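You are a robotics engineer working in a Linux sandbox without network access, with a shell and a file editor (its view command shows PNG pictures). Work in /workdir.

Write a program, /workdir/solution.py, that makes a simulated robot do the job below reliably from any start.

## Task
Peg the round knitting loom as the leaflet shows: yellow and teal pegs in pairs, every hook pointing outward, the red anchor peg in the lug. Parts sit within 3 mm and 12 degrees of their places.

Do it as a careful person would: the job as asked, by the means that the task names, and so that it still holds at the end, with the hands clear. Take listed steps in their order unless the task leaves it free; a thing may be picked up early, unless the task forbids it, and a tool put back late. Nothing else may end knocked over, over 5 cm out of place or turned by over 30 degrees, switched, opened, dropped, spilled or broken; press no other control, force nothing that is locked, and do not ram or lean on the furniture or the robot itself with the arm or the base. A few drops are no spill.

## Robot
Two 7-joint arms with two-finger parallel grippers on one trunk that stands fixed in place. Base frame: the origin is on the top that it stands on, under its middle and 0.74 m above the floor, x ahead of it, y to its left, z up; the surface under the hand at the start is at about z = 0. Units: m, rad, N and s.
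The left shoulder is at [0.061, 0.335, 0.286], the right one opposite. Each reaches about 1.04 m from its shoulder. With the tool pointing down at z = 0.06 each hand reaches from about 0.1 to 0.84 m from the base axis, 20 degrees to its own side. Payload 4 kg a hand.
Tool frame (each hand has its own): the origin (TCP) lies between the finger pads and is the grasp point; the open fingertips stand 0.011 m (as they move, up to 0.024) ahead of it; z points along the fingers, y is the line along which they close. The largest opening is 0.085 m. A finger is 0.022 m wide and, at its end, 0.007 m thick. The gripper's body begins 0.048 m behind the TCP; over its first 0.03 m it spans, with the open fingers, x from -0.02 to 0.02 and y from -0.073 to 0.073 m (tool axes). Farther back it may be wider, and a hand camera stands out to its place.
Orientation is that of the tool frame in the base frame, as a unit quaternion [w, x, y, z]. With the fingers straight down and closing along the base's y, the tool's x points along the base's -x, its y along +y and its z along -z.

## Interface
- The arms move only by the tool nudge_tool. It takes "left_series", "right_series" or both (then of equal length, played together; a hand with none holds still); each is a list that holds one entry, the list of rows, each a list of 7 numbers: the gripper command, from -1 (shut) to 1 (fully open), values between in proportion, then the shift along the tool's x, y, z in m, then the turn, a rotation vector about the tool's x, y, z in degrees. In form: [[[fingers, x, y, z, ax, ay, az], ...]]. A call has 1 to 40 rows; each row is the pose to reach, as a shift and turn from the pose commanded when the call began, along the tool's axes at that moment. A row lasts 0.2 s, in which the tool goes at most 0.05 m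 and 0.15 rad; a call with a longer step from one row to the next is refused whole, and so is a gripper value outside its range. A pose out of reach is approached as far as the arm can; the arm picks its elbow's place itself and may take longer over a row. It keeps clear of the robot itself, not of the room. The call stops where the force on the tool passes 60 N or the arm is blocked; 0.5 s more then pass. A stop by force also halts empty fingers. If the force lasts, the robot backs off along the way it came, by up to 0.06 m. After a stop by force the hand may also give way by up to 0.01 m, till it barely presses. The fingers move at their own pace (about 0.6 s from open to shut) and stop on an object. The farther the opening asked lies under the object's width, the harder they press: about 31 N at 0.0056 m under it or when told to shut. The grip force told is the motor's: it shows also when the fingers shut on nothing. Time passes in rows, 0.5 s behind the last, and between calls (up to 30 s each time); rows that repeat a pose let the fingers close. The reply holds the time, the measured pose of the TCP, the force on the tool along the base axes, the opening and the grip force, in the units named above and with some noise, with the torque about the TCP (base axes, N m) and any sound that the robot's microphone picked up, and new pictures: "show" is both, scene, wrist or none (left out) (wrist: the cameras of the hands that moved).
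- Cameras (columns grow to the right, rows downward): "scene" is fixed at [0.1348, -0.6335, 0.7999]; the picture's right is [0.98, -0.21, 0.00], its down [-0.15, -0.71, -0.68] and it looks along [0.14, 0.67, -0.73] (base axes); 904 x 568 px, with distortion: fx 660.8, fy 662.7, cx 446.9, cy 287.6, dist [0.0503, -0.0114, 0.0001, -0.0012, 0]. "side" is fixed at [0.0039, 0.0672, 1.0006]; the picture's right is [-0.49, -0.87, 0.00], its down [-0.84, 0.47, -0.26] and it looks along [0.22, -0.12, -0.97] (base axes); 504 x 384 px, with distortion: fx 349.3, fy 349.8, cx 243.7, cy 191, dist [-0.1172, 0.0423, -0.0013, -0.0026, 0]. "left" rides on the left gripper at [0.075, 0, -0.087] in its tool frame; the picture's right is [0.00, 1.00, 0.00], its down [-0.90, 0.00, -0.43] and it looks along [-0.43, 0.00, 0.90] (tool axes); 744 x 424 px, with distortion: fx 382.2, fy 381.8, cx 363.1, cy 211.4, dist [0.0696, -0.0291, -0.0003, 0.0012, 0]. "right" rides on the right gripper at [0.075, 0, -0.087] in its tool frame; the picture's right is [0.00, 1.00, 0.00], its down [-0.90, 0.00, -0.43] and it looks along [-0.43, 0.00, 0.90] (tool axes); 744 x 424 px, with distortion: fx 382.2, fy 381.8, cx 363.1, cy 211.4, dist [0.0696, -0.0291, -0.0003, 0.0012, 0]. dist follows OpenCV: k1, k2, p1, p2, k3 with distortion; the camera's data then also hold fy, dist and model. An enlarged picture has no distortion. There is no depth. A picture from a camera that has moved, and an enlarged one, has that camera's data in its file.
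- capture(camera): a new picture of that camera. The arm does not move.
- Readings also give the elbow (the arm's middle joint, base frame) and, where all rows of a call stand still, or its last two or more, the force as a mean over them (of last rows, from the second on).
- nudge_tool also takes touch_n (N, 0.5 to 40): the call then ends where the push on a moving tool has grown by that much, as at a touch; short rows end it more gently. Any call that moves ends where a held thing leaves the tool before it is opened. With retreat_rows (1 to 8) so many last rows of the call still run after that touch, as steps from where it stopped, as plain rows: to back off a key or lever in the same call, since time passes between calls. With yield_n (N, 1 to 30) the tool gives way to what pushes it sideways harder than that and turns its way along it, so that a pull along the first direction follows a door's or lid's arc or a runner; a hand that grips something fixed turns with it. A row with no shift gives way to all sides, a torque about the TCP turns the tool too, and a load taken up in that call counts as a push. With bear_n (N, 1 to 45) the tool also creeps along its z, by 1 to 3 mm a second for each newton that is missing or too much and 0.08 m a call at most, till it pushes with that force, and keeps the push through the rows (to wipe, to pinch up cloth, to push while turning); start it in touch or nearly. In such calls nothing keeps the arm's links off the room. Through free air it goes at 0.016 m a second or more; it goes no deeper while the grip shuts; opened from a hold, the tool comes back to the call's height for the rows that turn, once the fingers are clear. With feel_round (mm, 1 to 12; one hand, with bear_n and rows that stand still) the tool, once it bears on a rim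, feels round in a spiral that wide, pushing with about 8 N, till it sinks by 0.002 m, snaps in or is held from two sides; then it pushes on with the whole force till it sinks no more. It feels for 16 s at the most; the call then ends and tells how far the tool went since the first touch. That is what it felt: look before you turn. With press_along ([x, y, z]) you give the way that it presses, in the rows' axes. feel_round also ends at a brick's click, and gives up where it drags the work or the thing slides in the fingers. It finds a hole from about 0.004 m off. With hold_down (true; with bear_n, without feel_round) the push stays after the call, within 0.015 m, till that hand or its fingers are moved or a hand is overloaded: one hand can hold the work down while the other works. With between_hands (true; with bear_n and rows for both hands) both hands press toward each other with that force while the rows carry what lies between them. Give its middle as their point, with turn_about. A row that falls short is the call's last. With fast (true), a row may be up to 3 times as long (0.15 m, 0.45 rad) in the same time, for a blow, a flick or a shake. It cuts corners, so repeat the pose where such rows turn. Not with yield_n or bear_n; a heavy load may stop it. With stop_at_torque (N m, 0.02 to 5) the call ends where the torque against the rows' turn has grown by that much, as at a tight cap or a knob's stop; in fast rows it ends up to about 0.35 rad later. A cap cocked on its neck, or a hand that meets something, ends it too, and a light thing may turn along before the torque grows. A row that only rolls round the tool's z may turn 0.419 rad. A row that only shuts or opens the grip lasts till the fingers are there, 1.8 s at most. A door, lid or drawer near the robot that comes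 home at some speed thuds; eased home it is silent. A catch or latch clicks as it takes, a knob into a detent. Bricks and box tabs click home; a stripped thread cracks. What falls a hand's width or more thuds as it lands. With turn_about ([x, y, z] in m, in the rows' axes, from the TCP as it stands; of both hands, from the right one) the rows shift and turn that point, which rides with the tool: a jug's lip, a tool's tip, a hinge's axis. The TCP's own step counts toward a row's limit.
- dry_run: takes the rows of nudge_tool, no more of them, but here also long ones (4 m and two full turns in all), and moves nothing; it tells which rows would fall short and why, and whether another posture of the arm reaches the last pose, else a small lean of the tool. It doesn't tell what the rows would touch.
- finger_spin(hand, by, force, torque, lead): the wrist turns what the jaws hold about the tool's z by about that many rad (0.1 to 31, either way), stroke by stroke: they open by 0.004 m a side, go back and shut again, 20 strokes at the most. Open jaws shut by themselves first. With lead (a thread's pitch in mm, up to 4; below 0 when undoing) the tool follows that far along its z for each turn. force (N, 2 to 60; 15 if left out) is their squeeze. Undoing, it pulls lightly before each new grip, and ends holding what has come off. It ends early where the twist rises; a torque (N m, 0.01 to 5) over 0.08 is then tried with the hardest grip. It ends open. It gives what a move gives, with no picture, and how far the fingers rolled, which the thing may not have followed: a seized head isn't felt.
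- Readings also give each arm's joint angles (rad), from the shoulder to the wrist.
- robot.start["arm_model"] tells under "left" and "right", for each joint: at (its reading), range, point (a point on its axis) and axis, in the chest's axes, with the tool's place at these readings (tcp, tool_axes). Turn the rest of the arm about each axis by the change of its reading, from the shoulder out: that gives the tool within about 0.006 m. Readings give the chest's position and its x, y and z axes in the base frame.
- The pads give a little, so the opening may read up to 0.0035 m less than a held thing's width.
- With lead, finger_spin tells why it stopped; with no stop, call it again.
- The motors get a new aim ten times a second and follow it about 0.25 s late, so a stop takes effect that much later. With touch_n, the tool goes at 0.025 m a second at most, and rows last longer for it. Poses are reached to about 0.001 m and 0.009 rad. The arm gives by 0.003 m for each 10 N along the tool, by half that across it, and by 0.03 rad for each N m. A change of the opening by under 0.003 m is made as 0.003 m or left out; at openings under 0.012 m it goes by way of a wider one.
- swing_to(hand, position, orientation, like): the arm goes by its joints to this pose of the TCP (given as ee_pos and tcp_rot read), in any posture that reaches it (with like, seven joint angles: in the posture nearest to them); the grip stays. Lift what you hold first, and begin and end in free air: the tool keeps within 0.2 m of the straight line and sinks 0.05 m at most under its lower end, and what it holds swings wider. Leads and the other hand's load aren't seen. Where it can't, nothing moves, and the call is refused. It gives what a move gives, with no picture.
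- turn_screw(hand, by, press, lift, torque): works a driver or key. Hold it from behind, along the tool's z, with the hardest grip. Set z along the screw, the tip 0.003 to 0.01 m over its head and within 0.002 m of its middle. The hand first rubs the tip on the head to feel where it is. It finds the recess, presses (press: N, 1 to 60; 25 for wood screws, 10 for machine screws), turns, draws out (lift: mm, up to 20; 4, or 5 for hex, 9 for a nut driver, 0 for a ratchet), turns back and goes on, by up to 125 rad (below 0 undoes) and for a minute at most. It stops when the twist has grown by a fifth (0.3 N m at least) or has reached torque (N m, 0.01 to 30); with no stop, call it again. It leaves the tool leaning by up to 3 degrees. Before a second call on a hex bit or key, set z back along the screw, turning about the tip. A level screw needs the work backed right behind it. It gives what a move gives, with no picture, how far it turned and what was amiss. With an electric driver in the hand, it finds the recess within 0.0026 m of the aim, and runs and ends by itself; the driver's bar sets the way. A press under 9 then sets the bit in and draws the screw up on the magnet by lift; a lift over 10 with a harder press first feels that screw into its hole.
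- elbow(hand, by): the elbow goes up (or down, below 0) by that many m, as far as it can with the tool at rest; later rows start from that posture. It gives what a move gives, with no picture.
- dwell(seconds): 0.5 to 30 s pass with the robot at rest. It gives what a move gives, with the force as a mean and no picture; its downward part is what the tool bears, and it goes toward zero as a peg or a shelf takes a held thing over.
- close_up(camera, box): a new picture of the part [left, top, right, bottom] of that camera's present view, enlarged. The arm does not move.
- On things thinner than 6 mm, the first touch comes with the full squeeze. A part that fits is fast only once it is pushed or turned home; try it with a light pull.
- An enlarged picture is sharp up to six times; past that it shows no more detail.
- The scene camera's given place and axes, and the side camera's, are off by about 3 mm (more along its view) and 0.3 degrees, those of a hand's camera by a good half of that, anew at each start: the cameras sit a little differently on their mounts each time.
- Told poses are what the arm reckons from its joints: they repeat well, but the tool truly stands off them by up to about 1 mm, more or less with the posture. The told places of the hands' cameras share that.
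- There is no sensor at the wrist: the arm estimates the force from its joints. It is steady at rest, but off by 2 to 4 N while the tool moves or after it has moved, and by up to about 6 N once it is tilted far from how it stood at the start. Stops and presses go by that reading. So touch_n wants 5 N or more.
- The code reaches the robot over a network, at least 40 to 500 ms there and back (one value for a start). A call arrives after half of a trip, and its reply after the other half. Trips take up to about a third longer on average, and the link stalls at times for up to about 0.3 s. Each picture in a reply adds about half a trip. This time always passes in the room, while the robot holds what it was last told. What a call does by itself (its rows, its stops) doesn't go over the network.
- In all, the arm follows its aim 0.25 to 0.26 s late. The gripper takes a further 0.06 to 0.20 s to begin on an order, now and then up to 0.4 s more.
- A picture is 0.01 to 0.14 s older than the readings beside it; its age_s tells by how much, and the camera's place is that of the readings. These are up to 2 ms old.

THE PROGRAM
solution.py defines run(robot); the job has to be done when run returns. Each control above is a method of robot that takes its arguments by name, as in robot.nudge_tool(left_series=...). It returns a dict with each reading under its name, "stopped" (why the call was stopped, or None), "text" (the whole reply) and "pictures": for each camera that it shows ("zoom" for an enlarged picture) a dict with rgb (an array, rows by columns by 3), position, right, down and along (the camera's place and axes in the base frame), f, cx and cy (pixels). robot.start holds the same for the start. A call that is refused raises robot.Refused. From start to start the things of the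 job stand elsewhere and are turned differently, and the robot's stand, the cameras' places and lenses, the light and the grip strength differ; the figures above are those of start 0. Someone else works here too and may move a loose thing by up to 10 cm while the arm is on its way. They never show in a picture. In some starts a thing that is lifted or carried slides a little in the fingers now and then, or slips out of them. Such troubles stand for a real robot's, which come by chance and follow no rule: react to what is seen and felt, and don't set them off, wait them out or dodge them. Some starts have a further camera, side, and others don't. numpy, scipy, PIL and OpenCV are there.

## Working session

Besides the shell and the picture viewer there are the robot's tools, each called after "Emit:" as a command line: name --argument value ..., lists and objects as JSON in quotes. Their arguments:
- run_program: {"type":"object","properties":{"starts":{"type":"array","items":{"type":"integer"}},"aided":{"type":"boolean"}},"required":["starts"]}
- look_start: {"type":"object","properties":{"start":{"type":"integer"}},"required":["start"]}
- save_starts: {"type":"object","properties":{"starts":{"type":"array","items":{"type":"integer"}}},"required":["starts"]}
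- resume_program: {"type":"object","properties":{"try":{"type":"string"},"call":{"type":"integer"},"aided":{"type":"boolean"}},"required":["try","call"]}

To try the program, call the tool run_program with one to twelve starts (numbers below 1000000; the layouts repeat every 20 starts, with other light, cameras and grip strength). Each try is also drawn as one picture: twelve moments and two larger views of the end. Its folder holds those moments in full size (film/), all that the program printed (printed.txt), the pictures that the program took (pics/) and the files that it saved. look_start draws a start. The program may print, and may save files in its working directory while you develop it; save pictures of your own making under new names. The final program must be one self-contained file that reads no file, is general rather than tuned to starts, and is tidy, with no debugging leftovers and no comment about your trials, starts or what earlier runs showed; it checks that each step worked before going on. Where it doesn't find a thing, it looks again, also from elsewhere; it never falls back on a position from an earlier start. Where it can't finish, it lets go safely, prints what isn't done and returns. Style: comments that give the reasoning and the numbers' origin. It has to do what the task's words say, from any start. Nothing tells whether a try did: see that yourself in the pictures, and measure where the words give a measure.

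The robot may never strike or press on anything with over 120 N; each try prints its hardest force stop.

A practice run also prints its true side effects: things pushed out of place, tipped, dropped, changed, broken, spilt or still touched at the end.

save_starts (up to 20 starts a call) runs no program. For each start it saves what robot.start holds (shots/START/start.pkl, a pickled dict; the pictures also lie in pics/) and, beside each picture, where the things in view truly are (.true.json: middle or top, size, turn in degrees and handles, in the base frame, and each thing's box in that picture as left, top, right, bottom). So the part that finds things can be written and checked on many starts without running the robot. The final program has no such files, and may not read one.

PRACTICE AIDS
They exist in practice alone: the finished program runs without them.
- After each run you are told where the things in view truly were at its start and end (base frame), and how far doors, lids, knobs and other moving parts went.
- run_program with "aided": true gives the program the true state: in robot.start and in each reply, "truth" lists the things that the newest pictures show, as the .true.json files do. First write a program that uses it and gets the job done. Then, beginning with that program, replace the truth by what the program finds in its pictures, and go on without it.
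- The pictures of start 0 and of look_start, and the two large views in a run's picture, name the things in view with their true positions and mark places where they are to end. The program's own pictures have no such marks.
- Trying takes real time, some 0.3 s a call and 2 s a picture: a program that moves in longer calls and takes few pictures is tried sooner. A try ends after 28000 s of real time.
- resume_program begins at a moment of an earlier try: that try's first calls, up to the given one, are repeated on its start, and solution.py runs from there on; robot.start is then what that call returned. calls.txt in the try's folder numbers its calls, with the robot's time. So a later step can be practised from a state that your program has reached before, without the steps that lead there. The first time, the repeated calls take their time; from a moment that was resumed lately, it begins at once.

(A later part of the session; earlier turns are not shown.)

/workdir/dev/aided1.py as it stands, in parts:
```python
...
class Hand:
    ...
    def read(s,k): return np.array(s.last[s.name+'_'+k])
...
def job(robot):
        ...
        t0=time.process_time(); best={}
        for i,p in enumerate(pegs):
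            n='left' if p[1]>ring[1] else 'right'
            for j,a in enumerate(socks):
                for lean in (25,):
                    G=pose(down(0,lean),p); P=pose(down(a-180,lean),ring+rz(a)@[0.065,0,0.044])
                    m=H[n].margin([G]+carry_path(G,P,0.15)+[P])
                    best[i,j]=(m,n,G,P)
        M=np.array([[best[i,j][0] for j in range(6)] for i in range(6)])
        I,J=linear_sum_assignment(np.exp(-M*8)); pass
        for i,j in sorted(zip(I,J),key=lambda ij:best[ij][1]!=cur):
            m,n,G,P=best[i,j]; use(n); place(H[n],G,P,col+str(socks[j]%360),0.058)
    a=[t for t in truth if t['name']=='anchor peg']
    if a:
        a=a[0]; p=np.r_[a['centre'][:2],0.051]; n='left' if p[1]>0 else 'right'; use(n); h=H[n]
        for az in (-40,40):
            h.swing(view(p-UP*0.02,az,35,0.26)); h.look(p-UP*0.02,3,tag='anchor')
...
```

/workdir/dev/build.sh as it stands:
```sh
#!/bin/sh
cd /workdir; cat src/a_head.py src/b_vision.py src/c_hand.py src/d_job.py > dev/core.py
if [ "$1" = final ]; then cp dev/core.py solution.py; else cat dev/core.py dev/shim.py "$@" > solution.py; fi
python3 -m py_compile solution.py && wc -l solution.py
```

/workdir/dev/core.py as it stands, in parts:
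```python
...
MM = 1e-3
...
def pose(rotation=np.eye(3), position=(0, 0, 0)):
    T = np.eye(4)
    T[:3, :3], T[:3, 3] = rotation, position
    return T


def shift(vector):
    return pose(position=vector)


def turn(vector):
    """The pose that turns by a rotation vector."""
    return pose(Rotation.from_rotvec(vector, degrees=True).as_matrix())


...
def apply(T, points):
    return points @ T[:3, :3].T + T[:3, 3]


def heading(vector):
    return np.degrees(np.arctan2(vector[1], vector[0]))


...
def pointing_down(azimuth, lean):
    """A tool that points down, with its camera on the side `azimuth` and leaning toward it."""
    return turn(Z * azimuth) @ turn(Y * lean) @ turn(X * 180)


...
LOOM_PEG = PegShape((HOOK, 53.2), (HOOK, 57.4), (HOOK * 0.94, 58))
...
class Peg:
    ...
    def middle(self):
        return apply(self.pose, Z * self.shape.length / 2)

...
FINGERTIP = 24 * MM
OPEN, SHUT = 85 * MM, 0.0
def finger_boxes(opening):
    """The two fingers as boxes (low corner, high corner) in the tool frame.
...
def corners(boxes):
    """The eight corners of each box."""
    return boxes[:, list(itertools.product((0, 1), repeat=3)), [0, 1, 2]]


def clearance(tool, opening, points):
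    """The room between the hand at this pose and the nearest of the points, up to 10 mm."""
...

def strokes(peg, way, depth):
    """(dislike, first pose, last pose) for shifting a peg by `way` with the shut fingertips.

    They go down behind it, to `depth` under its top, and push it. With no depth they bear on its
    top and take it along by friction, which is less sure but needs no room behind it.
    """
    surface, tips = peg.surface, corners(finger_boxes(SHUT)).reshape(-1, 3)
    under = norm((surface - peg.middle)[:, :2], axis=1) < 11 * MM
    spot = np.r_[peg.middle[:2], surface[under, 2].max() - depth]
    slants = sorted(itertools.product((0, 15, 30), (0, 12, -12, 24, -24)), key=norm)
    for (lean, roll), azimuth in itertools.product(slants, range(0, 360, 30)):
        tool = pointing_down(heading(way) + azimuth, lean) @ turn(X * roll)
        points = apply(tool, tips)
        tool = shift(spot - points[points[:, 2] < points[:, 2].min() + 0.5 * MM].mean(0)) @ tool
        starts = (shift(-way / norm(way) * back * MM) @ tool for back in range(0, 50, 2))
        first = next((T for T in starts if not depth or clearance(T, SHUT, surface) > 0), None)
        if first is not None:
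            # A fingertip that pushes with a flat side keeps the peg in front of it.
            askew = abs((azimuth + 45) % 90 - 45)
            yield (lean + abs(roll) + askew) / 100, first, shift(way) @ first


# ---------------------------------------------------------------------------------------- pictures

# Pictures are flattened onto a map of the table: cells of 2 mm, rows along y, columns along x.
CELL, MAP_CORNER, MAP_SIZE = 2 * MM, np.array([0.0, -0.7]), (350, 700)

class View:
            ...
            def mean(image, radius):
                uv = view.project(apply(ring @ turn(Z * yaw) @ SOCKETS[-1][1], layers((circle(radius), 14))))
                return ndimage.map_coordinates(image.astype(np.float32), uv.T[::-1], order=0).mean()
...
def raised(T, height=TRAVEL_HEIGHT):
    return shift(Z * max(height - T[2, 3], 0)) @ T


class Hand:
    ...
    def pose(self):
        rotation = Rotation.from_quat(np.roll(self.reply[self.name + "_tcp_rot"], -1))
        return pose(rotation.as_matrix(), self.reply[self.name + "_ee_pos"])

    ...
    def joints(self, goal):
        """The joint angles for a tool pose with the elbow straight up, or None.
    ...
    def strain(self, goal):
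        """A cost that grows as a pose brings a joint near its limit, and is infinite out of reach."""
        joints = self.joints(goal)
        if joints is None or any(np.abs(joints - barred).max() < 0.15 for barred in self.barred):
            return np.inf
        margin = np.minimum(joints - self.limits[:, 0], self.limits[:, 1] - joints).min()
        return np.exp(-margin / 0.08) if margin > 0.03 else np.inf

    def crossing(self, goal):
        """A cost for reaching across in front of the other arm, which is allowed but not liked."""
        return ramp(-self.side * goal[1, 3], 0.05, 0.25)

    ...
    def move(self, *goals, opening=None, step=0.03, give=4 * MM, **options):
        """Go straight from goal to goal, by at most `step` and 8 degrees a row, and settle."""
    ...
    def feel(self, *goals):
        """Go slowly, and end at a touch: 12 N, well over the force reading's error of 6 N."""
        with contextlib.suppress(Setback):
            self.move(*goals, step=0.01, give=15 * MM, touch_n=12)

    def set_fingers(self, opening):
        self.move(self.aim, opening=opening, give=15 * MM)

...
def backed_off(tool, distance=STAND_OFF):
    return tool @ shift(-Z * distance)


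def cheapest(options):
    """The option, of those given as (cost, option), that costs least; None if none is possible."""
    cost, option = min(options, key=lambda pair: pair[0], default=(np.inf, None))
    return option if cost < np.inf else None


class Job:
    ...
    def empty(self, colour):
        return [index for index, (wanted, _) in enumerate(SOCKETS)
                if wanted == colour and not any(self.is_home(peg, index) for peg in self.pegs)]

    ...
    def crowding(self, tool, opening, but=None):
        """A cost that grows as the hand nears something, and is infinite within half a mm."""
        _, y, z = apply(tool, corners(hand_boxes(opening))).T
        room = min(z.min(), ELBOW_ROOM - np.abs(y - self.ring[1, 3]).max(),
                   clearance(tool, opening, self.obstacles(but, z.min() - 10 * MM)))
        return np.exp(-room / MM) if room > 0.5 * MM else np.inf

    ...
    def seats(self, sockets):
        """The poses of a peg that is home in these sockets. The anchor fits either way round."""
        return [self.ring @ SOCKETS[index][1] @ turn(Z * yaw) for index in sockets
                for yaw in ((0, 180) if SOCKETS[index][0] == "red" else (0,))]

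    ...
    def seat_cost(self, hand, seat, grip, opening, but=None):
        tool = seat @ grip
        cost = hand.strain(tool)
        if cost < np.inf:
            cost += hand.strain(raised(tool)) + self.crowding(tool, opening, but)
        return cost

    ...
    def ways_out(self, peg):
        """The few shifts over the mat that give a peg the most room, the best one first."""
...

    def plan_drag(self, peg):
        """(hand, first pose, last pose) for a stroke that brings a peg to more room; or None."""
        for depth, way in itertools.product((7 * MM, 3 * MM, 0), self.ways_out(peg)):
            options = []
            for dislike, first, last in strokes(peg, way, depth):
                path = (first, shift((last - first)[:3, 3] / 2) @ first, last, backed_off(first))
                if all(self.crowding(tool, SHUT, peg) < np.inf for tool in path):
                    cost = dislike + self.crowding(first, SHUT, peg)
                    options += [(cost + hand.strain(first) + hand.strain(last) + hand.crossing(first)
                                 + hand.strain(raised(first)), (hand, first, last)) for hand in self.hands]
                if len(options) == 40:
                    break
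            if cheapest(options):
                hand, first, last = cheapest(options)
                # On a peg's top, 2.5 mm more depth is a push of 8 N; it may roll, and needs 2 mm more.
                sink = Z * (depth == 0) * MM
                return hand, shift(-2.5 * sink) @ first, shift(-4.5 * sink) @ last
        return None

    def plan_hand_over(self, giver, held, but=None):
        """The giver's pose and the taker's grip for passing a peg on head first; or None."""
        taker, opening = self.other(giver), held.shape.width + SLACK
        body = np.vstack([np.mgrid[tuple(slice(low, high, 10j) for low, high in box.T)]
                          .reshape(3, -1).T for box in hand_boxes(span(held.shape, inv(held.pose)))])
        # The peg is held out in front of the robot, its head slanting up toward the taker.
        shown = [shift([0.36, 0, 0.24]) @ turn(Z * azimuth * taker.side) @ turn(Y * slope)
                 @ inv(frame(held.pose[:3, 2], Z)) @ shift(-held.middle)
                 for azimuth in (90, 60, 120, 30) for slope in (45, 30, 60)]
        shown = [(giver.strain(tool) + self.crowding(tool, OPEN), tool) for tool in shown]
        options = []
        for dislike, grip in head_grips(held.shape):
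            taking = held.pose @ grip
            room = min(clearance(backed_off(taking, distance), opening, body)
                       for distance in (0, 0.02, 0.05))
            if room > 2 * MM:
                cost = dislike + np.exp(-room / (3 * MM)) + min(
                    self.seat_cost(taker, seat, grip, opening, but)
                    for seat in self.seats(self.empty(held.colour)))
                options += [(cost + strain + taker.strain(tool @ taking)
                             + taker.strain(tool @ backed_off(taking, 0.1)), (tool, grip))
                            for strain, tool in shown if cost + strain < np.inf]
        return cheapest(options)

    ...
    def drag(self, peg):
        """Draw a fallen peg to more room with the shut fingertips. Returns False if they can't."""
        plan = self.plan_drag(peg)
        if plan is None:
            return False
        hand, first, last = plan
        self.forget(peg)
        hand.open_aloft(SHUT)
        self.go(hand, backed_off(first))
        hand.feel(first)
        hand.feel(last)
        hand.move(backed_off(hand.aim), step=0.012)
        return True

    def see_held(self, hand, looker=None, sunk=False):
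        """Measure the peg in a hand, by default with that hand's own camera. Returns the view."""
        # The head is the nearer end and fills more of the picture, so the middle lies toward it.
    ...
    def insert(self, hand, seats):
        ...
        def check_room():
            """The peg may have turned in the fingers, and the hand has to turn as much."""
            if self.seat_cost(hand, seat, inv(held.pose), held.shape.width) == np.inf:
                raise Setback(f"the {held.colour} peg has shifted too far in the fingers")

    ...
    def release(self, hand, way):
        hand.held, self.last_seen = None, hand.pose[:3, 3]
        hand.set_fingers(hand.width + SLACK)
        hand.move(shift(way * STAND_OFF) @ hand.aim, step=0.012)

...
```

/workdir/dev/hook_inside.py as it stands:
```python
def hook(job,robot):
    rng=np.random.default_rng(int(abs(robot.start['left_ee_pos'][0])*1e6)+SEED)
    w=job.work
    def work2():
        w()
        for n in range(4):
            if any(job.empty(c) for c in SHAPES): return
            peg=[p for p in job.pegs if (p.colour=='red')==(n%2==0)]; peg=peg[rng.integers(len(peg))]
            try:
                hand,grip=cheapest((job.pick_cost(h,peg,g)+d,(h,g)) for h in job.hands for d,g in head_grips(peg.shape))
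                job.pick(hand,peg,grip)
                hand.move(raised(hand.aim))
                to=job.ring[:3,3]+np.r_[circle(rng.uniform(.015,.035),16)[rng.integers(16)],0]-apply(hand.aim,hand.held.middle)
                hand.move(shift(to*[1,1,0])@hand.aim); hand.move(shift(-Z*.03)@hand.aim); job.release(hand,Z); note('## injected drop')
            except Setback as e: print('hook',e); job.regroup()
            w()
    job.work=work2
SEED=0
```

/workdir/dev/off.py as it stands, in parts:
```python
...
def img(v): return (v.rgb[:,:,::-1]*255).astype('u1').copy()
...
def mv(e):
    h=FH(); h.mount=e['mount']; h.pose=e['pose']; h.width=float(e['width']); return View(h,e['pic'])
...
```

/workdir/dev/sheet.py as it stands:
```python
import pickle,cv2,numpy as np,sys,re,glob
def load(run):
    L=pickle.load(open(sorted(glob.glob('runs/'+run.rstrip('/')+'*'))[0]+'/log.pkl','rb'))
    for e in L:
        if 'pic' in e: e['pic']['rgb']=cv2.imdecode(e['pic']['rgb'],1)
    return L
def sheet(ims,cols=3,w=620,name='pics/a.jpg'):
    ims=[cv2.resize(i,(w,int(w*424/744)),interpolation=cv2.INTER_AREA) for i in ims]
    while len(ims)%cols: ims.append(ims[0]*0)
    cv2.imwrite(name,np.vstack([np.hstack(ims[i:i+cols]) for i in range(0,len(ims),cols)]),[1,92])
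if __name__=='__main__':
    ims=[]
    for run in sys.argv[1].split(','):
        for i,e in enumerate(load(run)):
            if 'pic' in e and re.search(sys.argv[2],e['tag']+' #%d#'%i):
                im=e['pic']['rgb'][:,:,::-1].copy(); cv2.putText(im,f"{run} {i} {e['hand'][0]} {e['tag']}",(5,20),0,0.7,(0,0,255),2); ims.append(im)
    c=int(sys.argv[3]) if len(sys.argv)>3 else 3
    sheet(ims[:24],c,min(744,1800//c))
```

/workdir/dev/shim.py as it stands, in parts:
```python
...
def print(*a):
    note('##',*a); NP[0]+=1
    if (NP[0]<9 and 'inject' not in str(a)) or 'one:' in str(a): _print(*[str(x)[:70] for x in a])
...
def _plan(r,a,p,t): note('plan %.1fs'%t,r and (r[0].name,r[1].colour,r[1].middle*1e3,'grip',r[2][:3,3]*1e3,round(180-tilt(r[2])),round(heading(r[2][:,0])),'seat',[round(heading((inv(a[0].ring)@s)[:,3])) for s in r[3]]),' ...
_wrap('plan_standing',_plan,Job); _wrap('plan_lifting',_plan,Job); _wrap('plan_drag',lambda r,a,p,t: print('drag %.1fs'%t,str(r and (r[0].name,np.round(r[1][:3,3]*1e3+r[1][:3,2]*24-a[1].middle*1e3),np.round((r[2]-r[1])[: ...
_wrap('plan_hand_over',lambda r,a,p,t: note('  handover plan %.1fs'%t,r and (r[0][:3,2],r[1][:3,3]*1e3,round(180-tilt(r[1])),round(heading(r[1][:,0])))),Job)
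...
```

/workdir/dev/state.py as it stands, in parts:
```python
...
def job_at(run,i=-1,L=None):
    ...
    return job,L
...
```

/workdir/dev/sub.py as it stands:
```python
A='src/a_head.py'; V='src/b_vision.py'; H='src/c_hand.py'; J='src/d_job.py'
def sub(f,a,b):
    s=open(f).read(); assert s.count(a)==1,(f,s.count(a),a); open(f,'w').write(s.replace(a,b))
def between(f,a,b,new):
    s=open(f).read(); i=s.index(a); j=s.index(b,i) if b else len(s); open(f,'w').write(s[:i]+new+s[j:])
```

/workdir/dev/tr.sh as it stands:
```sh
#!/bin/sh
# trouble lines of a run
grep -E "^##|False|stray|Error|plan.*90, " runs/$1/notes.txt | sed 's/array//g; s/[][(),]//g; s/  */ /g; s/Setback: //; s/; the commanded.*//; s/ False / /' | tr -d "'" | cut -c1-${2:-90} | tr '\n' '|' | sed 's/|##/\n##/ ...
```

Emit:
run_program --starts '[2,5,9,13]' --aided true

```text
start 2: the program ran to its end; ended at 823 s after 440 calls; force stops 0; side effects: none; picture: runs/022_start2/film.png
truly, at the start (base frame, m): loom peg middle [0.24, -0.25, 0.042], turned -90.0 degrees; loom peg middle [0.24, 0.145, 0.042], turned -90.0 degrees; loom peg middle [0.31, 0.145, 0.042], turned -90.0 degrees; loom peg middle [0.31, -0.205, 0.042], turned -90.0 degrees; loom peg middle [0.31, 0.235, 0.042], turned -90.0 degrees; loom peg middle [0.31, -0.25, 0.042], turned -90.0 degrees; loom peg middle [0.24, 0.19, 0.042], turned -90.0 degrees; loom peg middle [0.24, -0.205, 0.042], turned -90.0 degrees; loom peg middle [0.31, -0.295, 0.042], turned -90.0 degrees; loom peg middle [0.24, 0.235, 0.042], turned -90.0 degrees; loom peg middle [0.24, -0.295, 0.042], turned -90.0 degrees; loom peg middle [0.31, 0.19, 0.042], turned -90.0 degrees; anchor peg middle [0.44, -0.003, 0.03], turned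 174.0 degrees; knitting loom leaflet middle [0.635, -0.03, 0.133], turned -90.0 degrees; loom project board middle [0.357, -0.03, 0.014], turned -90.0 degrees; loom ring middle [0.298, -0.03, 0.02], turned -90.0 degrees
truly, at the end (base frame, m): loom peg middle [0.248, -0.047, 0.046], turned -75.0 degrees; loom peg middle [0.295, 0.034, 0.046], turned -165.0 degrees; loom peg middle [0.359, 0.017, 0.046], turned 134.0 degrees; loom peg middle [0.248, -0.013, 0.046], turned -104.0 degrees; loom peg middle [0.329, 0.034, 0.046], turned 165.0 degrees; loom peg middle [0.265, -0.077, 0.046], turned -44.0 degrees; loom peg middle [0.376, -0.013, 0.046], turned 105.0 degrees; loom peg middle [0.295, -0.094, 0.046], turned -15.0 degrees; loom peg middle [0.359, -0.077, 0.046], turned 45.0 degrees; loom peg middle [0.376, -0.047, 0.046], turned 74.0 degrees; loom peg middle [0.329, -0.094, 0.046], turned 15.0 degrees; loom peg middle [0.265, 0.017, 0.046], turned -135.0 degrees; anchor peg middle [0.302, -0.065, 0.027], turned -96.0 degrees; red jumper middle [0.183, -0.699, 0.028], its own corners (two of the hem, then the upper outer ends) [[0.192, -0.606, 0.005], [0.236, -0.811, 0.002], [0.173, -0.72, 0.001], [0.161, -0.707, 0.001]], the middle of its top edge [0.255, -0.723, 0.002], 15% lying open
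drag 0.5s ('left', ([ 4., 10., 16.]), ([13., 32.,  0.]), -112, 15) [301.7 -64.7  26.1]
drag 0.6s ('left', ([ 4., 10., 16.]), ([13., 32.,  0.]), -112, 15) [301.8 -64.3  26.7]
drag 0.6s ('left', ([ 4., 10., 16.]), ([13., 32.,  0.]), -112, 15) [302.1 -64.3  26.7]
drag 0.6s ('left', ([ 4., 10., 16.]), ([13., 32.,  0.]), -112, 15) [301.9 -64.3  26.6]
drag 0.7s ('left', ([ 4., 10., 16.]), ([13., 32.,  0.]), -112, 15) [301.7 -64.5  26.7]
drag 0.6s ('left', ([ 4., 10., 16.]), ([13., 32.,  0.]), -112, 15) [301.9 -64.1  26.8]
Not done: 1 red not set.

start 5: the program ran to its end; ended at 1277 s after 634 calls; force stops 0; side effects: none; picture: runs/022_start5/film.png
truly, at the start (base frame, m): loom peg middle [0.24, -0.25, 0.042], turned -90.0 degrees; loom peg middle [0.24, 0.145, 0.042], turned -90.0 degrees; loom peg middle [0.31, 0.145, 0.042], turned -90.0 degrees; loom peg middle [0.31, -0.205, 0.042], turned -90.0 degrees; loom peg middle [0.31, 0.235, 0.042], turned -90.0 degrees; loom peg middle [0.31, -0.25, 0.042], turned -90.0 degrees; loom peg middle [0.24, 0.19, 0.042], turned -90.0 degrees; loom peg middle [0.24, -0.205, 0.042], turned -90.0 degrees; loom peg middle [0.31, -0.295, 0.042], turned -90.0 degrees; loom peg middle [0.24, 0.235, 0.042], turned -90.0 degrees; loom peg middle [0.24, -0.295, 0.042], turned -90.0 degrees; loom peg middle [0.31, 0.19, 0.042], turned -90.0 degrees; anchor peg middle [0.363, -0.141, 0.03], turned -97.0 degrees; knitting loom leaflet middle [0.635, -0.03, 0.133], turned -90.0 degrees; loom project board middle [0.357, -0.03, 0.014], turned -90.0 degrees; loom ring middle [0.298, -0.03, 0.02], turned -90.0 degrees
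truly, at the end (base frame, m): loom peg middle [0.248, -0.047, 0.046], turned -75.0 degrees; loom peg middle [0.295, 0.034, 0.046], turned -164.0 degrees; loom peg middle [0.376, -0.013, 0.046], turned 105.0 degrees; loom peg middle [0.295, -0.094, 0.046], turned -16.0 degrees; loom peg middle [0.329, 0.034, 0.046], turned 166.0 degrees; loom peg middle [0.359, -0.077, 0.046], turned 46.0 degrees; loom peg middle [0.33, -0.094, 0.046], turned 15.0 degrees; loom peg middle [0.265, 0.017, 0.046], turned -136.0 degrees; loom peg middle [0.265, -0.077, 0.046], turned -45.0 degrees; loom peg middle [0.376, -0.047, 0.046], turned 75.0 degrees; loom peg middle [0.248, -0.013, 0.046], turned -106.0 degrees; loom peg middle [0.359, 0.017, 0.046], turned 135.0 degrees; anchor peg middle [0.22, -0.03, 0.038], turned -89.0 degrees; red jumper middle [0.183, -0.699, 0.028], its own corners (two of the hem, then the upper outer ends) [[0.192, -0.606, 0.005], [0.236, -0.811, 0.002], [0.173, -0.72, 0.001], [0.161, -0.707, 0.001]], the middle of its top edge [0.255, -0.723, 0.002], 15% lying open
Setback: stopped in row 20 (left hand): the held thing left the tool; the comma
Setback: the yellow peg has shifted in the fingers
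Setback: the yellow peg has shifted in the fingers
Setback: the yellow peg has shifted in the fingers
laid down
Done: all 13 pegs are seen in their sockets.

start 9: the program ran to its end; ended at 1104 s after 543 calls; force stops 0; side effects: none; picture: runs/022_start9/film.png
truly, at the start (base frame, m): loom peg middle [0.24, -0.2, 0.042], turned -90.0 degrees; loom peg middle [0.24, 0.195, 0.042], turned -90.0 degrees; loom peg middle [0.31, 0.195, 0.042], turned -90.0 degrees; loom peg middle [0.31, -0.155, 0.042], turned -90.0 degrees; loom peg middle [0.31, 0.285, 0.042], turned -90.0 degrees; loom peg middle [0.31, -0.2, 0.042], turned -90.0 degrees; loom peg middle [0.24, 0.24, 0.042], turned -90.0 degrees; loom peg middle [0.24, -0.155, 0.042], turned -90.0 degrees; loom peg middle [0.31, -0.245, 0.042], turned -90.0 degrees; loom peg middle [0.24, 0.285, 0.042], turned -90.0 degrees; loom peg middle [0.24, -0.245, 0.042], turned -90.0 degrees; loom peg middle [0.31, 0.24, 0.042], turned -90.0 degrees; anchor peg middle [0.367, -0.091, 0.03], turned 61.0 degrees; knitting loom leaflet middle [0.635, 0.02, 0.133], turned -90.0 degrees; loom project board middle [0.357, 0.02, 0.014], turned -90.0 degrees; loom ring middle [0.298, 0.02, 0.02], turned -90.0 degrees
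truly, at the end (base frame, m): loom peg middle [0.376, 0.003, 0.046], turned 75.0 degrees; loom peg middle [0.295, 0.084, 0.046], turned -164.0 degrees; loom peg middle [0.265, 0.067, 0.046], turned -135.0 degrees; loom peg middle [0.295, -0.044, 0.046], turned -15.0 degrees; loom peg middle [0.248, 0.003, 0.046], turned -75.0 degrees; loom peg middle [0.359, -0.027, 0.046], turned 45.0 degrees; loom peg middle [0.359, 0.067, 0.046], turned 136.0 degrees; loom peg middle [0.376, 0.037, 0.046], turned 105.0 degrees; loom peg middle [0.265, -0.027, 0.046], turned -44.0 degrees; loom peg middle [0.329, 0.084, 0.046], turned 166.0 degrees; loom peg middle [0.329, -0.044, 0.046], turned 16.0 degrees; loom peg middle [0.248, 0.037, 0.046], turned -105.0 degrees; anchor peg middle [0.22, 0.02, 0.038], turned 92.0 degrees; red jumper middle [0.183, -0.649, 0.028], its own corners (two of the hem, then the upper outer ends) [[0.192, -0.556, 0.005], [0.236, -0.761, 0.002], [0.173, -0.67, 0.001], [0.161, -0.657, 0.001]], the middle of its top edge [0.255, -0.673, 0.002], 15% lying open
Done: all 13 pegs are seen in their sockets.

start 13: the program ran to its end; ended at 1144 s after 572 calls; force stops 0; side effects: none; picture: runs/022_start13/film.png
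truly, at the start (base frame, m): loom peg middle [0.19, -0.25, 0.042], turned -90.0 degrees; loom peg middle [0.19, 0.145, 0.042], turned -90.0 degrees; loom peg middle [0.26, 0.145, 0.042], turned -90.0 degrees; loom peg middle [0.26, -0.205, 0.042], turned -90.0 degrees; loom peg middle [0.26, 0.235, 0.042], turned -90.0 degrees; loom peg middle [0.26, -0.25, 0.042], turned -90.0 degrees; loom peg middle [0.19, 0.19, 0.042], turned -90.0 degrees; loom peg middle [0.19, -0.205, 0.042], turned -90.0 degrees; loom peg middle [0.26, -0.295, 0.042], turned -90.0 degrees; loom peg middle [0.19, 0.235, 0.042], turned -90.0 degrees; loom peg middle [0.19, -0.295, 0.042], turned -90.0 degrees; loom peg middle [0.26, 0.19, 0.042], turned -90.0 degrees; anchor peg middle [0.379, -0.005, 0.03], turned -18.0 degrees; knitting loom leaflet middle [0.585, -0.03, 0.133], turned -90.0 degrees; loom project board middle [0.307, -0.03, 0.014], turned -90.0 degrees; loom ring middle [0.248, -0.03, 0.02], turned -90.0 degrees
truly, at the end (base frame, m): loom peg middle [0.198, -0.047, 0.046], turned -74.0 degrees; loom peg middle [0.326, -0.047, 0.046], turned 75.0 degrees; loom peg middle [0.326, -0.013, 0.046], turned 105.0 degrees; loom peg middle [0.198, -0.013, 0.046], turned -103.0 degrees; loom peg middle [0.279, 0.034, 0.046], turned 165.0 degrees; loom peg middle [0.309, -0.077, 0.046], turned 45.0 degrees; loom peg middle [0.215, 0.017, 0.046], turned -135.0 degrees; loom peg middle [0.245, -0.094, 0.046], turned -14.0 degrees; loom peg middle [0.215, -0.077, 0.046], turned -44.0 degrees; loom peg middle [0.245, 0.034, 0.046], turned -165.0 degrees; loom peg middle [0.28, -0.094, 0.046], turned 16.0 degrees; loom peg middle [0.309, 0.017, 0.046], turned 136.0 degrees;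 anchor peg middle [0.17, -0.03, 0.038], turned -90.0 degrees; red jumper middle [0.133, -0.699, 0.028], its own corners (two of the hem, then the upper outer ends) [[0.142, -0.606, 0.005], [0.186, -0.811, 0.002], [0.123, -0.72, 0.001], [0.111, -0.707, 0.001]], the middle of its top edge [0.205, -0.724, 0.002], 15% lying open
Setback: the red peg has shifted too far in the fingers
to rack
Done: all 13 pegs are seen in their sockets.
```

```bash
cd /workdir; for r in 022_start2 022_start5 022_start9 022_start13; do echo == $r; sh dev/tr.sh $r 120 | sed 's/np.float64//g'; done; cat > /tmp/v.py <<'E'
exec(open('dev/off.py').read())
L=load('022_start2'); E=[e for e in L if e['tag'].startswith('examine')][-6:]
sheet([img(mv(e)) for e in E],3,420)
E
python3 /tmp/v.py
```

```text
== 022_start2
 stray 436. -14. 21. 440. -2.2 30.3 0 0.94 3.5s
## injected drop| stray 300. -66. 21. 301.7 -64.7 26.1 43 0.84 3.0s
## drag 0.5s left 4. 10. 16. 13. 32. 0. -112 15 301.7 -64.7 26.1| stray 300. -66. 21. 301.8 -64.3 26.7 44 0.82 3.5s
## drag 0.6s left 4. 10. 16. 13. 32. 0. -112 15 301.8 -64.3 26.7| stray 300. -66. 21. 302.1 -64.3 26.7 43 0.85 3.1s
## drag 0.6s left 4. 10. 16. 13. 32. 0. -112 15 302.1 -64.3 26.7| stray 300. -66. 21. 301.9 -64.3 26.6 43 0.86 3.2s
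## drag 0.6s left 4. 10. 16. 13. 32. 0. -112 15 301.9 -64.3 26.6| stray 300. -66. 21. 301.7 -64.5 26.7 43 0.83 3.3s
## drag 0.7s left 4. 10. 16. 13. 32. 0. -112 15 301.7 -64.5 26.7| stray 298. -66. 21. 301.9 -64.1 26.8 43 0.85 3.1s
## drag 0.6s left 4. 10. 16. 13. 32. 0. -112 15 301.9 -64.1 26.8| stray 298. -66. 21. 301.8 -64.3 26.8 43 0.84 3.0s
## Not done: 1 red not set.|
== 022_start5
 stray 362. -142. 21. 363.8 -142.1 30.5 1 0.73 3.5s| stray 362. -142. 21. 363.6 -141.9 30.3 1 0.66 6.5s
## stopped in row 20 left hand: the held thing left the tool| stray 340. 80. 21. 345.5 87. 15.6 88 0.97 3.5s|plan 1.4s left teal 345.5 87. 15.6 grip -10.3 -16.6 16. 90 63 seat t=373
## injected drop| stray 300. 0. 21. 311.9 -0.4 30.5 0 0.93 3.3s|plan 1.1s left red 311.9 -0.4 30.5 grip 0. 0. 52. 0 -90 seat 180 180 t=667
## injected drop| stray 308. -28. 21. 312.8 -32.2 16.7 87 0.7 3.8s| stray 308. -28. 21. 312.3 -32.7 16.2 87 0.69 6.8s|plan 5.0s left yellow 312.3 -32.7 16.2 grip -19.1 4. 28. 90 -36 seat t=787
## the yellow peg has shifted in the fingers
## the yellow peg has shifted in the fingers
## the yellow peg has shifted in the fingers
## laid down| stray 448. 128. 21. 448.3 119.8 15.8 88 0.96 4.1s|plan 0.9s left yellow 448.3 119.8 15.8 grip 19.5 0.4 16. 90 -28 seat t=904
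## no swing left 360.3 23.5 238.4 0. -0.9 -0.5 448.4 106. 160.3 travel/go the left arm refused a move: it found no way t
## injected drop| stray 314. -22. 21. 325.2 -18.5 30.2 0 0.79 3.4s| stray 314. -22. 21. 325. -18.7 30.1 0 0.82 6.6s
## injected drop| stray 332. -28. 21. 325.5 -29.6 15.5 88 0.91 3.6s|plan 4.6s left yellow 325.5 -29.6 15.5 grip 21. 0.4 16. 90 -28 seat t=1172
## no swing left 360. 24.9 239.1 0. -0.9 -0.5 310.7 -32.4 160.1 travel/go the left arm refused a move: it found no way t
## Done: all 13 pegs are seen in their sockets.|
== 022_start9
 stray 368. -102. 21. 367. -90.3 29.5 0 0.92 3.4s
## injected drop| stray 328. 28. 21. 339.2 30.6 30.4 0 0.96 3.3s
## injected drop| stray 316. 2. 21. 315.6 10.5 15.7 89 0.92 3.3s|plan 4.3s right yellow 315.6 10.5 15.7 grip 16.5 -10.4 22. 90 147 seat t=725
## no swing right 352.1 -13.8 252.9 0.3 0.4 -0.9 316.6 18.3 159.8 travel/go the right arm refused a move: it found no wa
## injected drop| stray 330. 18. 21. 340.6 19.5 30.3 0 0.95 3.0s
## injected drop| stray 300. 12. 21. 308.3 16.5 15.6 90 0.95 3.8s|plan 1.6s right teal 308.3 16.5 15.6 grip 1.3 -19.5 16. 90 119 seat t=1004
## Done: all 13 pegs are seen in their sockets.|
== 022_start13
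 stray 380. -14. 21. 379.5 -5.8 29.4 0 0.89 3.3s
## the red peg has shifted too far in the fingers
## to rack
## injected drop| stray 226. -32. 21. 239.5 -30.3 29.4 1 0.72 3.5s| stray 226. -32. 21. 239.5 -30. 29.8 0 0.78 7.1s
## injected drop| stray 254. -10. 21. 259.7 -19.1 14.7 89 0.95 3.7s|plan 4.5s left yellow 259.7 -19.1 14.7 grip 17.4 11.8 16. 90 -108 seat t=778
## injected drop| stray 252. -42. 21. 252.1 -42.6 29.4 0 0.84 3.7s
## injected drop| stray 266. -22. 21. 261.5 -23.6 14. 88 0.87 3.4s|plan 4.3s left yellow 261.5 -23.6 14. grip 21. -0.1 22. 90 -20 seat t=1032
## no swing left 360.1 21.9 244.3 0. -0.9 -0.5 252.6 -24.8 160.3 travel/go the left arm refused a move: it found no way 
## Done: all 13 pegs are seen in their sockets.|
```

View /workdir/pics/a.jpg

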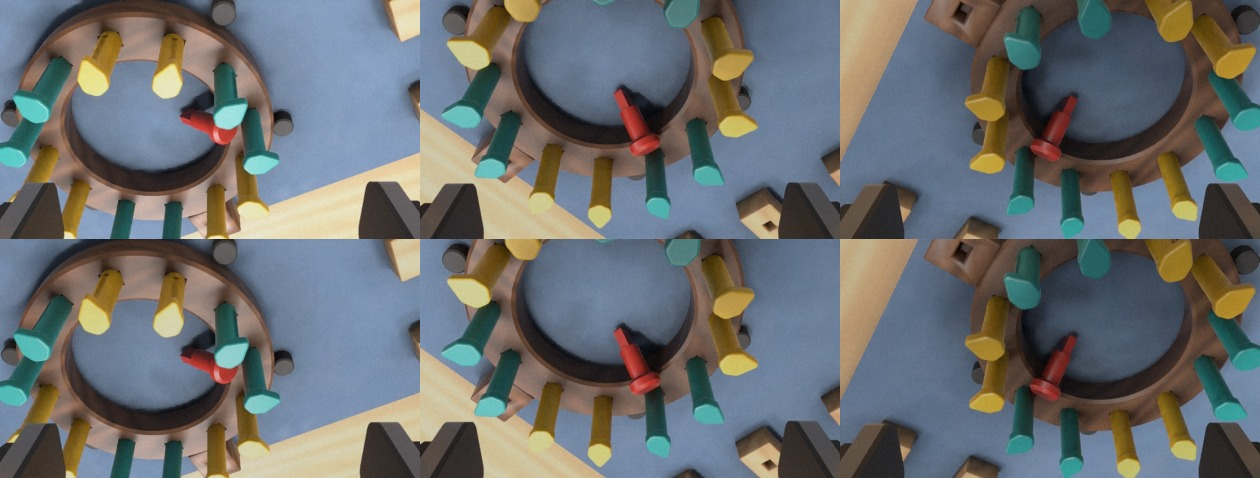

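```bash
cd /workdir; grep -n -B6 -A6 "shifted in the fingers" runs/022_start5/notes.txt | sed 's/array//g; s/np.float64//g' | cut -c1-150 | head -40;  grep -B5 -A9 "shifted too far" runs/022_start13/notes.txt | sed 's/array//g; s/np.float64//g' | cut -c1-150; grep -B5 -A9 "shifted too far" runs/020_start8/notes.txt | sed 's/array//g; s/np.float64//g' | cut -c1-150
```

```text
180-plan 0.1s None t=787
181-  handover plan 0.2s (([-0.4, -0.8, -0.5]), ([ 0.,  0., 68.]), 0, 180)
182-plan 5.0s ('left', 'yellow', ([312.3, -32.7,  16.2]), 'grip', ([-19.1,   4. ,  28. ]), 90, -36, 'seat', []) t=787
183-  #116 remeasure yellow 0.92 [-0.4 -0.4  2.  -0.3  0.5 -8.4] truth-est [ 1.1 -0.9  3.7] tilt 88/86 yaw -48
184-  handover plan 0.2s (([-0.4, -0.8, -0.5]), ([ 0.,  0., 68.]), 0, 180)
185-  #117 held 0.64 [  9.9   1.5   6.5   0.5 -15.    2.9] w 12.0 truth-est [ 3.4  7.6 -3.2] tilt 31/14 yaw -6
186:## Setback: the yellow peg has shifted in the fingers
187-  handover plan 0.3s (([ 0. , -0.7, -0.7]), ([ 0.,  0., 68.]), 12, 0)
188-  #118 held 0.75 [-10.   -0.8  -2.3   0.8  16.    5.6] w 12.0 truth-est [-0.1  5.2  1.8] tilt 46/46 yaw -15
189:## Setback: the yellow peg has shifted in the fingers
190-  handover plan 0.2s (([-0.4, -0.8, -0.5]), ([ 0.,  0., 68.]), 25, 180)
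191-  #119 held 0.70 [  0.5   1.2  -3.2   0.2  -1.5 -16.8] w 12.0 truth-est [1.1 3.3 2.3] tilt 30/28 yaw 5
192:## Setback: the yellow peg has shifted in the fingers
193-## laid down
194-  #121 remeasure yellow 0.96 [ 0.  -0.  -0.  -0.  -0.   0.1] truth-est [0.7 0.2 0.2] tilt 88/88 yaw 33
195-  stray [448. 128.  21.] (([448.3, 119.8,  15.8]), 88, False, (0.96)) 4.1s
196-plan 0.1s None t=904
197-  handover plan 0.4s (([ 0. , -0.9, -0.5]), ([ 0.,  0., 68.]), 25, 180)
198-plan 0.9s ('left', 'yellow', ([448.3, 119.8,  15.8]), 'grip', ([19.5,  0.4, 16. ]), 90, -28, 'seat', []) t=904
  seated [ 0.2  0.   0.  -0.2 -1.   1.8] truth-est [-0.6 -0.3 -0.1] tilt 0/1 yaw 0
plan 0.0s ('left', 'red', ([379.5,  -5.8,  29.4]), 'grip', ([ 0.,  0., 42.]), 0, 180, 'seat', [180, 180]) t=492
  #77 remeasure red 0.97 [-0.3 -0.8 -0.3 -0.   0.3  1.2] truth-est [0.2 0.3 0.9] tilt 0/0 yaw 0
  elbow left [287.2 218.1 622.1] [ 0.5  0.7 -1.2  1.9  0.7  1.1  1.2] move/travel
  #78 held 0.89 [ 0.1 -0.5 -0.1  1.3  0.4 24.6] w 18.2 truth-est [-1.3  0.8  1.6] tilt 1/1 yaw 1
## Setback: the red peg has shifted too far in the fingers
## to rack
  elbow left [303.9  91.  530.8] [ 0.8  1.  -1.1  1.3  0.9  1.3  1.7] move/travel
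  #79 held 0.92 [-0.1  0.   0.1 -0.   0.   0.4] w 18.2 truth-est [-1.2  0.4  0.8] tilt 1/0 yaw 0
  elbow left [315.   71.1 498. ] [ 0.8  1.1 -1.   1.4  1.   1.2  1.6] move/insert
  #80 held 0.92 [ 0.1 -0.  -0.1  0.  -0.1  1. ] w 18.2 truth-est [-0.4  1.1  1.2] tilt 1/0 yaw 0
  ring [ 0.  0.  0.  0.  0. -0.]
  elbow left [316.1  68.8 494. ] [ 0.8  1.1 -1.   1.4  1.   1.2  1.6] move/lowered
  elbow left [317.9  66.9 490. ] [ 0.8  1.1 -1.   1.4  1.   1.1  1.6] move/lowered
  elbow left [320.9  63.9 482.1] [ 0.8  1.1 -1.   1.4  1.   1.1  1.6] move/lowered
  ring [-0.2  0.8  0.6 -0.  -0.   0.4]
  seated [ 0.3 -0.1 -1.4  0.2  1.7  0.5] truth-est [ 0.  -0.8  1.5] tilt 0/1 yaw 0
plan 0.1s ('right', 'teal', ([ 312. , -305.1,   41.8]), 'grip', ([ 0.,  0., 58.]), 25, 180, 'seat', [45]) t=654
  #88 remeasure teal 0.99 [ 0.5  0.  -0.1 -0.   0.1  1.9] truth-est [0.6 0.2 0.4] tilt 0/0 yaw -1
  #89 held 0.95 [ 0.6  0.1 -0.3  0.2  0.5  0.6] w 12.9 truth-est [-1.  -1.2  0.5] tilt 1/0 yaw -1
## Setback: the teal peg has shifted too far in the fingers
  #90 held 0.89 [-0.3 -0.2  0.1 -0.2  0.7 -1.6] w 12.9 truth-est [-0.2  1.1  0.7] tilt 1/0 yaw 0
  #91 held 0.96 [-0.1  0.1  0.1  0.2 -0.4  1.3] w 12.9 truth-est [0.4 0.5 0.1] tilt 2/0 yaw -2
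  ring [ 0.3  0.3  0.2 -0.  -0.   0.1]
  #92 held 0.95 [-0.7 -0.   0.1 -0.1  0.4 -1.8] w 12.9 truth-est [-0.5  0.2  0.1] tilt 1/0 yaw 0
  push True lag [-0.  -0.6 -0.3]
  ring [ 0.2  0.3  0.5  0.  -0.  -0. ]
  seated [ 0.3  0.2 -0.7 -0.1  0.4 -1.9] truth-est [0.  0.2 0.7] tilt 0/0 yaw 1
plan 0.0s ('right', 'teal', ([ 241.9, -305. ,   41.7]), 'grip', ([ 0.,  0., 58.]), 25, 180, 'seat', [45]) t=695
  #94 remeasure teal 1.00 [ 0.4  0.  -0.2 -0.2  0.3 -0. ] truth-est [0.7 0.1 0.5] tilt 0/0 yaw 0
  #95 held 0.95 [ 0.5  0.4 -0.1  0.2  0.4  0.9] w 12.9 truth-est [-0.9 -0.7  0.3] tilt 1/0 yaw -1
## Setback: the teal peg has shifted too far in the fingers
## to rack
  elbow right [ 242.  -139.   614.1] [ 0.8  0.7 -0.7  1.7  0.9  1.1  0.8] call2/move
  elbow right [ 248.  -121.9  599.7] [ 0.9  0.7 -0.8  1.6  1.   1.2  1.1] call2/move
  #96 held 0.96 [-0.2  0.  -0.2 -0.   0.9 -0.1] w 12.9 truth-est [-2.  -0.2  1.3] tilt 1/0 yaw -1
  #97 held 0.94 [ 0.1 -0.   0.1 -0.  -0.2 -0.7] w 12.9 truth-est [-1.2  0.6  1.2] tilt 2/0 yaw -1
  ring [-0. -0.  0.  0.  0. -0.]
  #98 held 0.93 [-0.8  0.1  0.2  0.2  0.3 -0.7] w 12.9 truth-est [-1.1 -0.4  0.1] tilt 2/0 yaw 0
  push True lag [ 0.3 -0.1 -0. ]
  ring [-0. -0.  0.  0.  0. -0.]
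```

```bash
cd /workdir; cat > /tmp/t.py <<'E'
__name__='x'
exec(open('dev/state.py').read())
for i in (89,95):
    job,L=job_at('020_start8',i); h=job.hands[1]; e=L[i+1]; held=L[i]['held'][1]
    seat=job.seats([7])[0]
    print(h.limits.T)
    for T in (held,e['held'][1] if e['held'] else held):
        tool=seat@inv(T); print(h.joints(tool),h.strain(tool),h.joints(raised(tool)),h.strain(raised(tool)),job.crowding(tool,LOOM_PEG.width))
    print(job.empty('teal'))
E
python3 /tmp/t.py
```

```text
[[-3.05 -2.2  -3.05  0.03 -3.05 -2.04 -3.05]
 [ 3.05  2.2   3.05  2.53  3.05  2.04  3.05]]
[ 0.64  0.46  0.    2.46  0.28 -0.22  3.  ] 0.5024625762180236 [ 0.64  0.19  0.    2.35 -0.32  0.18 -2.7 ] 0.10831162443644553 0.01053626074393981
[ 0.64  0.46  0.    2.47  0.22 -0.24  3.05] inf [ 0.65  0.18  0.    2.37 -0.3   0.16 -2.74] 0.126610557117969 0.009093139385742173
[2, 7]
[[-3.05 -2.2  -3.05  0.03 -3.05 -2.04 -3.05]
 [ 3.05  2.2   3.05  2.53  3.05  2.04  3.05]]
[ 0.64  0.46  0.    2.47  0.28 -0.23  3.  ] 0.5036621290335294 [ 0.64  0.18  0.    2.36 -0.35  0.17 -2.67] 0.11488921118383132 0.011798903105640015
[ 0.64  0.46  0.    2.48  0.21 -0.25  3.06] inf [ 0.65  0.18  0.    2.37 -0.3   0.15 -2.73] 0.13185521131966998 0.010534921411778364
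[7]
```

```bash
cd /workdir; cat > /tmp/e.py <<'E'
exec(open('dev/sub.py').read())
sub(J,"if self.seat_cost(hand, seat, inv(held.pose), held.shape.width) == np.inf:","if self.crowding(seat @ inv(held.pose), held.shape.width) == np.inf:")
between(A,'def strokes(peg, way, depth):',None,'''def strokes(peg, way, depth):
    """(dislike, first pose) for shifting a peg by `way` with the shut fingertips, the best first.

    They go down behind it, to `depth` under its top, and push it. With no depth they bear on its
    top and take it along by friction, which is less sure but needs no room behind it.
    """
    surface, tips = peg.surface, corners(finger_boxes(SHUT)).reshape(-1, 3)
    under = norm((surface - peg.middle)[:, :2], axis=1) < 4 * MM
    spot = np.r_[peg.middle[:2], surface[under, 2].max(initial=peg.middle[2]) - max(depth, MM)]
    back = -way / norm(way) if depth else Z
    slants = sorted(itertools.product((0, 15, 30), (0, 12, -12, 24, -24)), key=norm)
    for (lean, roll), azimuth in itertools.product(slants, range(0, 360, 30)):
        tool = pointing_down(heading(way) + azimuth, lean) @ turn(X * roll)
        points = apply(tool, tips)
        lowest = points[points[:, 2] < points[:, 2].min() + 0.5 * MM].mean(0)
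        # The fingertips' lowest part is put into the peg, and drawn back till it is just free.
        tool = shift(spot - lowest) @ tool
        for distance in np.arange(0, 50, 2 if depth else 1):
            first = shift(back * distance * MM) @ tool
            if clearance(first, SHUT, surface) > 0:
                # A flat side keeps the peg in front of the fingertips better than a corner does.
                yield (lean + abs(roll) + abs((azimuth + 45) % 90 - 45)) / 100, first
                break


''')
sub(J,'''            for dislike, first, last in strokes(peg, way, depth):
                path = (first, shift((last - first)[:3, 3] / 2) @ first, last, backed_off(first))
''','''            for dislike, first in strokes(peg, way, depth):
                last = shift(way) @ first
                path = (first, shift(way / 2) @ first, last, backed_off(first))
''')
E
python3 /tmp/e.py; cat > /tmp/t.py <<'E'
__name__='x'
exec(open('dev/state.py').read())
job,L=job_at('022_start2'); peg=[p for p in job.pegs if not p.sunk][0]; print(peg.middle*1e3,peg.pose[:3,2],job.ways_out(peg))
p=job.plan_drag(peg); print(p and (apply(p[1],Z*FINGERTIP)-peg.middle)*1e3,(p[2]-p[1])[:3,3]*1e3,p[1][:3,2],p[1][:3,0])
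E
python3 /tmp/t.py
```

```text
[301.81 -64.31  26.76] [-0.06 -0.69  0.73] [array([0.01, 0.03, 0.  ]), array([0.  , 0.04, 0.  ]), array([0.01, 0.02, 0.  ]), array([0.  , 0.03, 0.  ])]
[ 4.07  9.82 13.32] [13.39 32.34  0.  ] [ 0.1   0.24 -0.97] [-0.37 -0.89 -0.26]
```

```bash
cd /workdir; cat > /tmp/e.py <<'E'
exec(open('dev/sub.py').read())
between(A,'def strokes(peg, way, depth):',None,'''def strokes(peg, way, height):
    """(dislike, first pose) for shifting a peg by `way` with the shut fingertips, the best first.

    They go down behind it, to `height` over its axis, and push it. With no height they bear on
    its top and take it along by friction, which is less sure but needs no room behind it.
    """
    surface, tips = peg.surface, corners(finger_boxes(SHUT)).reshape(-1, 3)
    spot, back = peg.middle + Z * (height or 0), Z if height is None else -way / norm(way)
    slants = sorted(itertools.product((0, 15, 30), (0, 12, -12, 24, -24)), key=norm)
    for (lean, roll), azimuth in itertools.product(slants, range(0, 360, 30)):
        tool = pointing_down(heading(way) + azimuth, lean) @ turn(X * roll)
        points = apply(tool, tips)
        lowest = points[points[:, 2] < points[:, 2].min() + 0.5 * MM].mean(0)
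        # The fingertips' lowest part is put into the peg, and drawn back till it is just free.
        for distance in np.arange(4, 50, 1.5) * MM:
            first = shift(spot - lowest + back * distance) @ tool
            if clearance(first, SHUT, surface) > 0:
                # A flat side keeps the peg in front of the fingertips better than a corner does.
                yield (lean + abs(roll) + abs((azimuth + 45) % 90 - 45)) / 100, first
                break


''')
between(J,'    def plan_drag(self, peg):','    def plan_hand_over(','''    def plan_drag(self, peg):
        """(hand, first pose, way, whether on top) for a stroke that gives a peg room; or None."""
        for height, way in itertools.product((-MM, 3 * MM, None), self.ways_out(peg)):
            options = []
            for dislike, first in strokes(peg, way, height):
                path = (first, shift(way / 2) @ first, shift(way) @ first, backed_off(first))
                if all(self.crowding(tool, SHUT, peg) < np.inf for tool in path):
                    cost = dislike + self.crowding(first, SHUT, peg)
                    options += [(cost + hand.crossing(first) + sum(map(hand.strain, [*path, raised(first)])),
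                                 (hand, first, way, height is None)) for hand in self.hands]
                if len(options) == 40:
                    break
            if cheapest(options):
                return cheapest(options)
        return None

''')
sub(J,'''        hand, first, last = plan
''','''        hand, first, way, on_top = plan
''')
sub(J,'''        hand.feel(first)
        hand.feel(last)
        hand.move(backed_off(hand.aim), step=0.012)
''','''        hand.feel(first)
        if on_top:
            hand.wipe(way)
        else:
            hand.feel(shift(way) @ first)
        hand.move(backed_off(hand.aim), step=0.012, give=15 * MM)
''')
sub(H,'''    def set_fingers(self, opening):''','''    def wipe(self, way):
        """Go a way at 15 mm a second while bearing down with 10 N, which follows a peg's slope."""
        with contextlib.suppress(Setback):
            # The tool ends as deep as the push took it, so the move counts as off its goal.
            self.move(self.aim, self.aim, self.aim, shift(way) @ self.aim, step=0.003, give=0, bear_n=10)

    def set_fingers(self, opening):''')
sub('dev/shim.py',"np.round((r[2]-r[1])[:3,3]*1e3)","np.round(r[2]*1e3),r[3]")
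sub('dev/hook_inside.py',"rng.uniform(.015,.035)","rng.uniform(.025,.042)")
sub('dev/hook_inside.py',"; hand.move(shift(-Z*.03)@hand.aim); job.release(hand,Z)","; hand.move(turn(Z*0)@hand.aim@turn(rng.normal(size=3)*8)); job.release(hand,Z)")
sub('dev/hook_inside.py',"range(4)","range(6)")
E
python3 /tmp/e.py; cat > /tmp/t.py <<'E'
__name__='x'
exec(open('dev/state.py').read())
for run in ('022_start2','020_start19'):
  job,L=job_at(run); peg=[p for p in job.pegs if not p.sunk][0]; print(peg.middle*1e3,peg.pose[:3,2])
  p=job.plan_drag(peg); print(p and (apply(p[1],Z*FINGERTIP)-peg.middle)*1e3,p[2]*1e3,p[3],p[1][:3,2],p[1][:3,0])
E
python3 /tmp/t.py; sh dev/build.sh dev/hook_inside.py
```

```text
[301.81 -64.31  26.76] [-0.06 -0.69  0.73]
[ 0.  0. 22.] [13.39 32.34  0.  ] True [ 0. -0. -1.] [0.38 0.92 0.  ]
[335.49 -21.3   15.86] [-0.73  0.67  0.14]
[0.  0.  8.5] [-23.1   -9.57   0.  ] True [ 0. -0. -1.] [0.92 0.38 0.  ]
1652 solution.py
```

```bash
cd /workdir; sed -i 's/itertools.product((-MM, 3 \* MM, None), self.ways_out(peg))/itertools.product((-MM, 2 * MM, 4 * MM, None), self.ways_out(peg))/' src/d_job.py; python3 /tmp/t.py; sh dev/build.sh dev/hook_inside.py
```

```text
[301.81 -64.31  26.76] [-0.06 -0.69  0.73]
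[ 0.  0. 22.] [13.39 32.34  0.  ] True [ 0. -0. -1.] [0.38 0.92 0.  ]
[335.49 -21.3   15.86] [-0.73  0.67  0.14]
[  4.27 -10.19   8.25] [-23.1   -9.57   0.  ] False [ 0.01 -0.33 -0.94] [ 0.59  0.77 -0.26]
1652 solution.py
```

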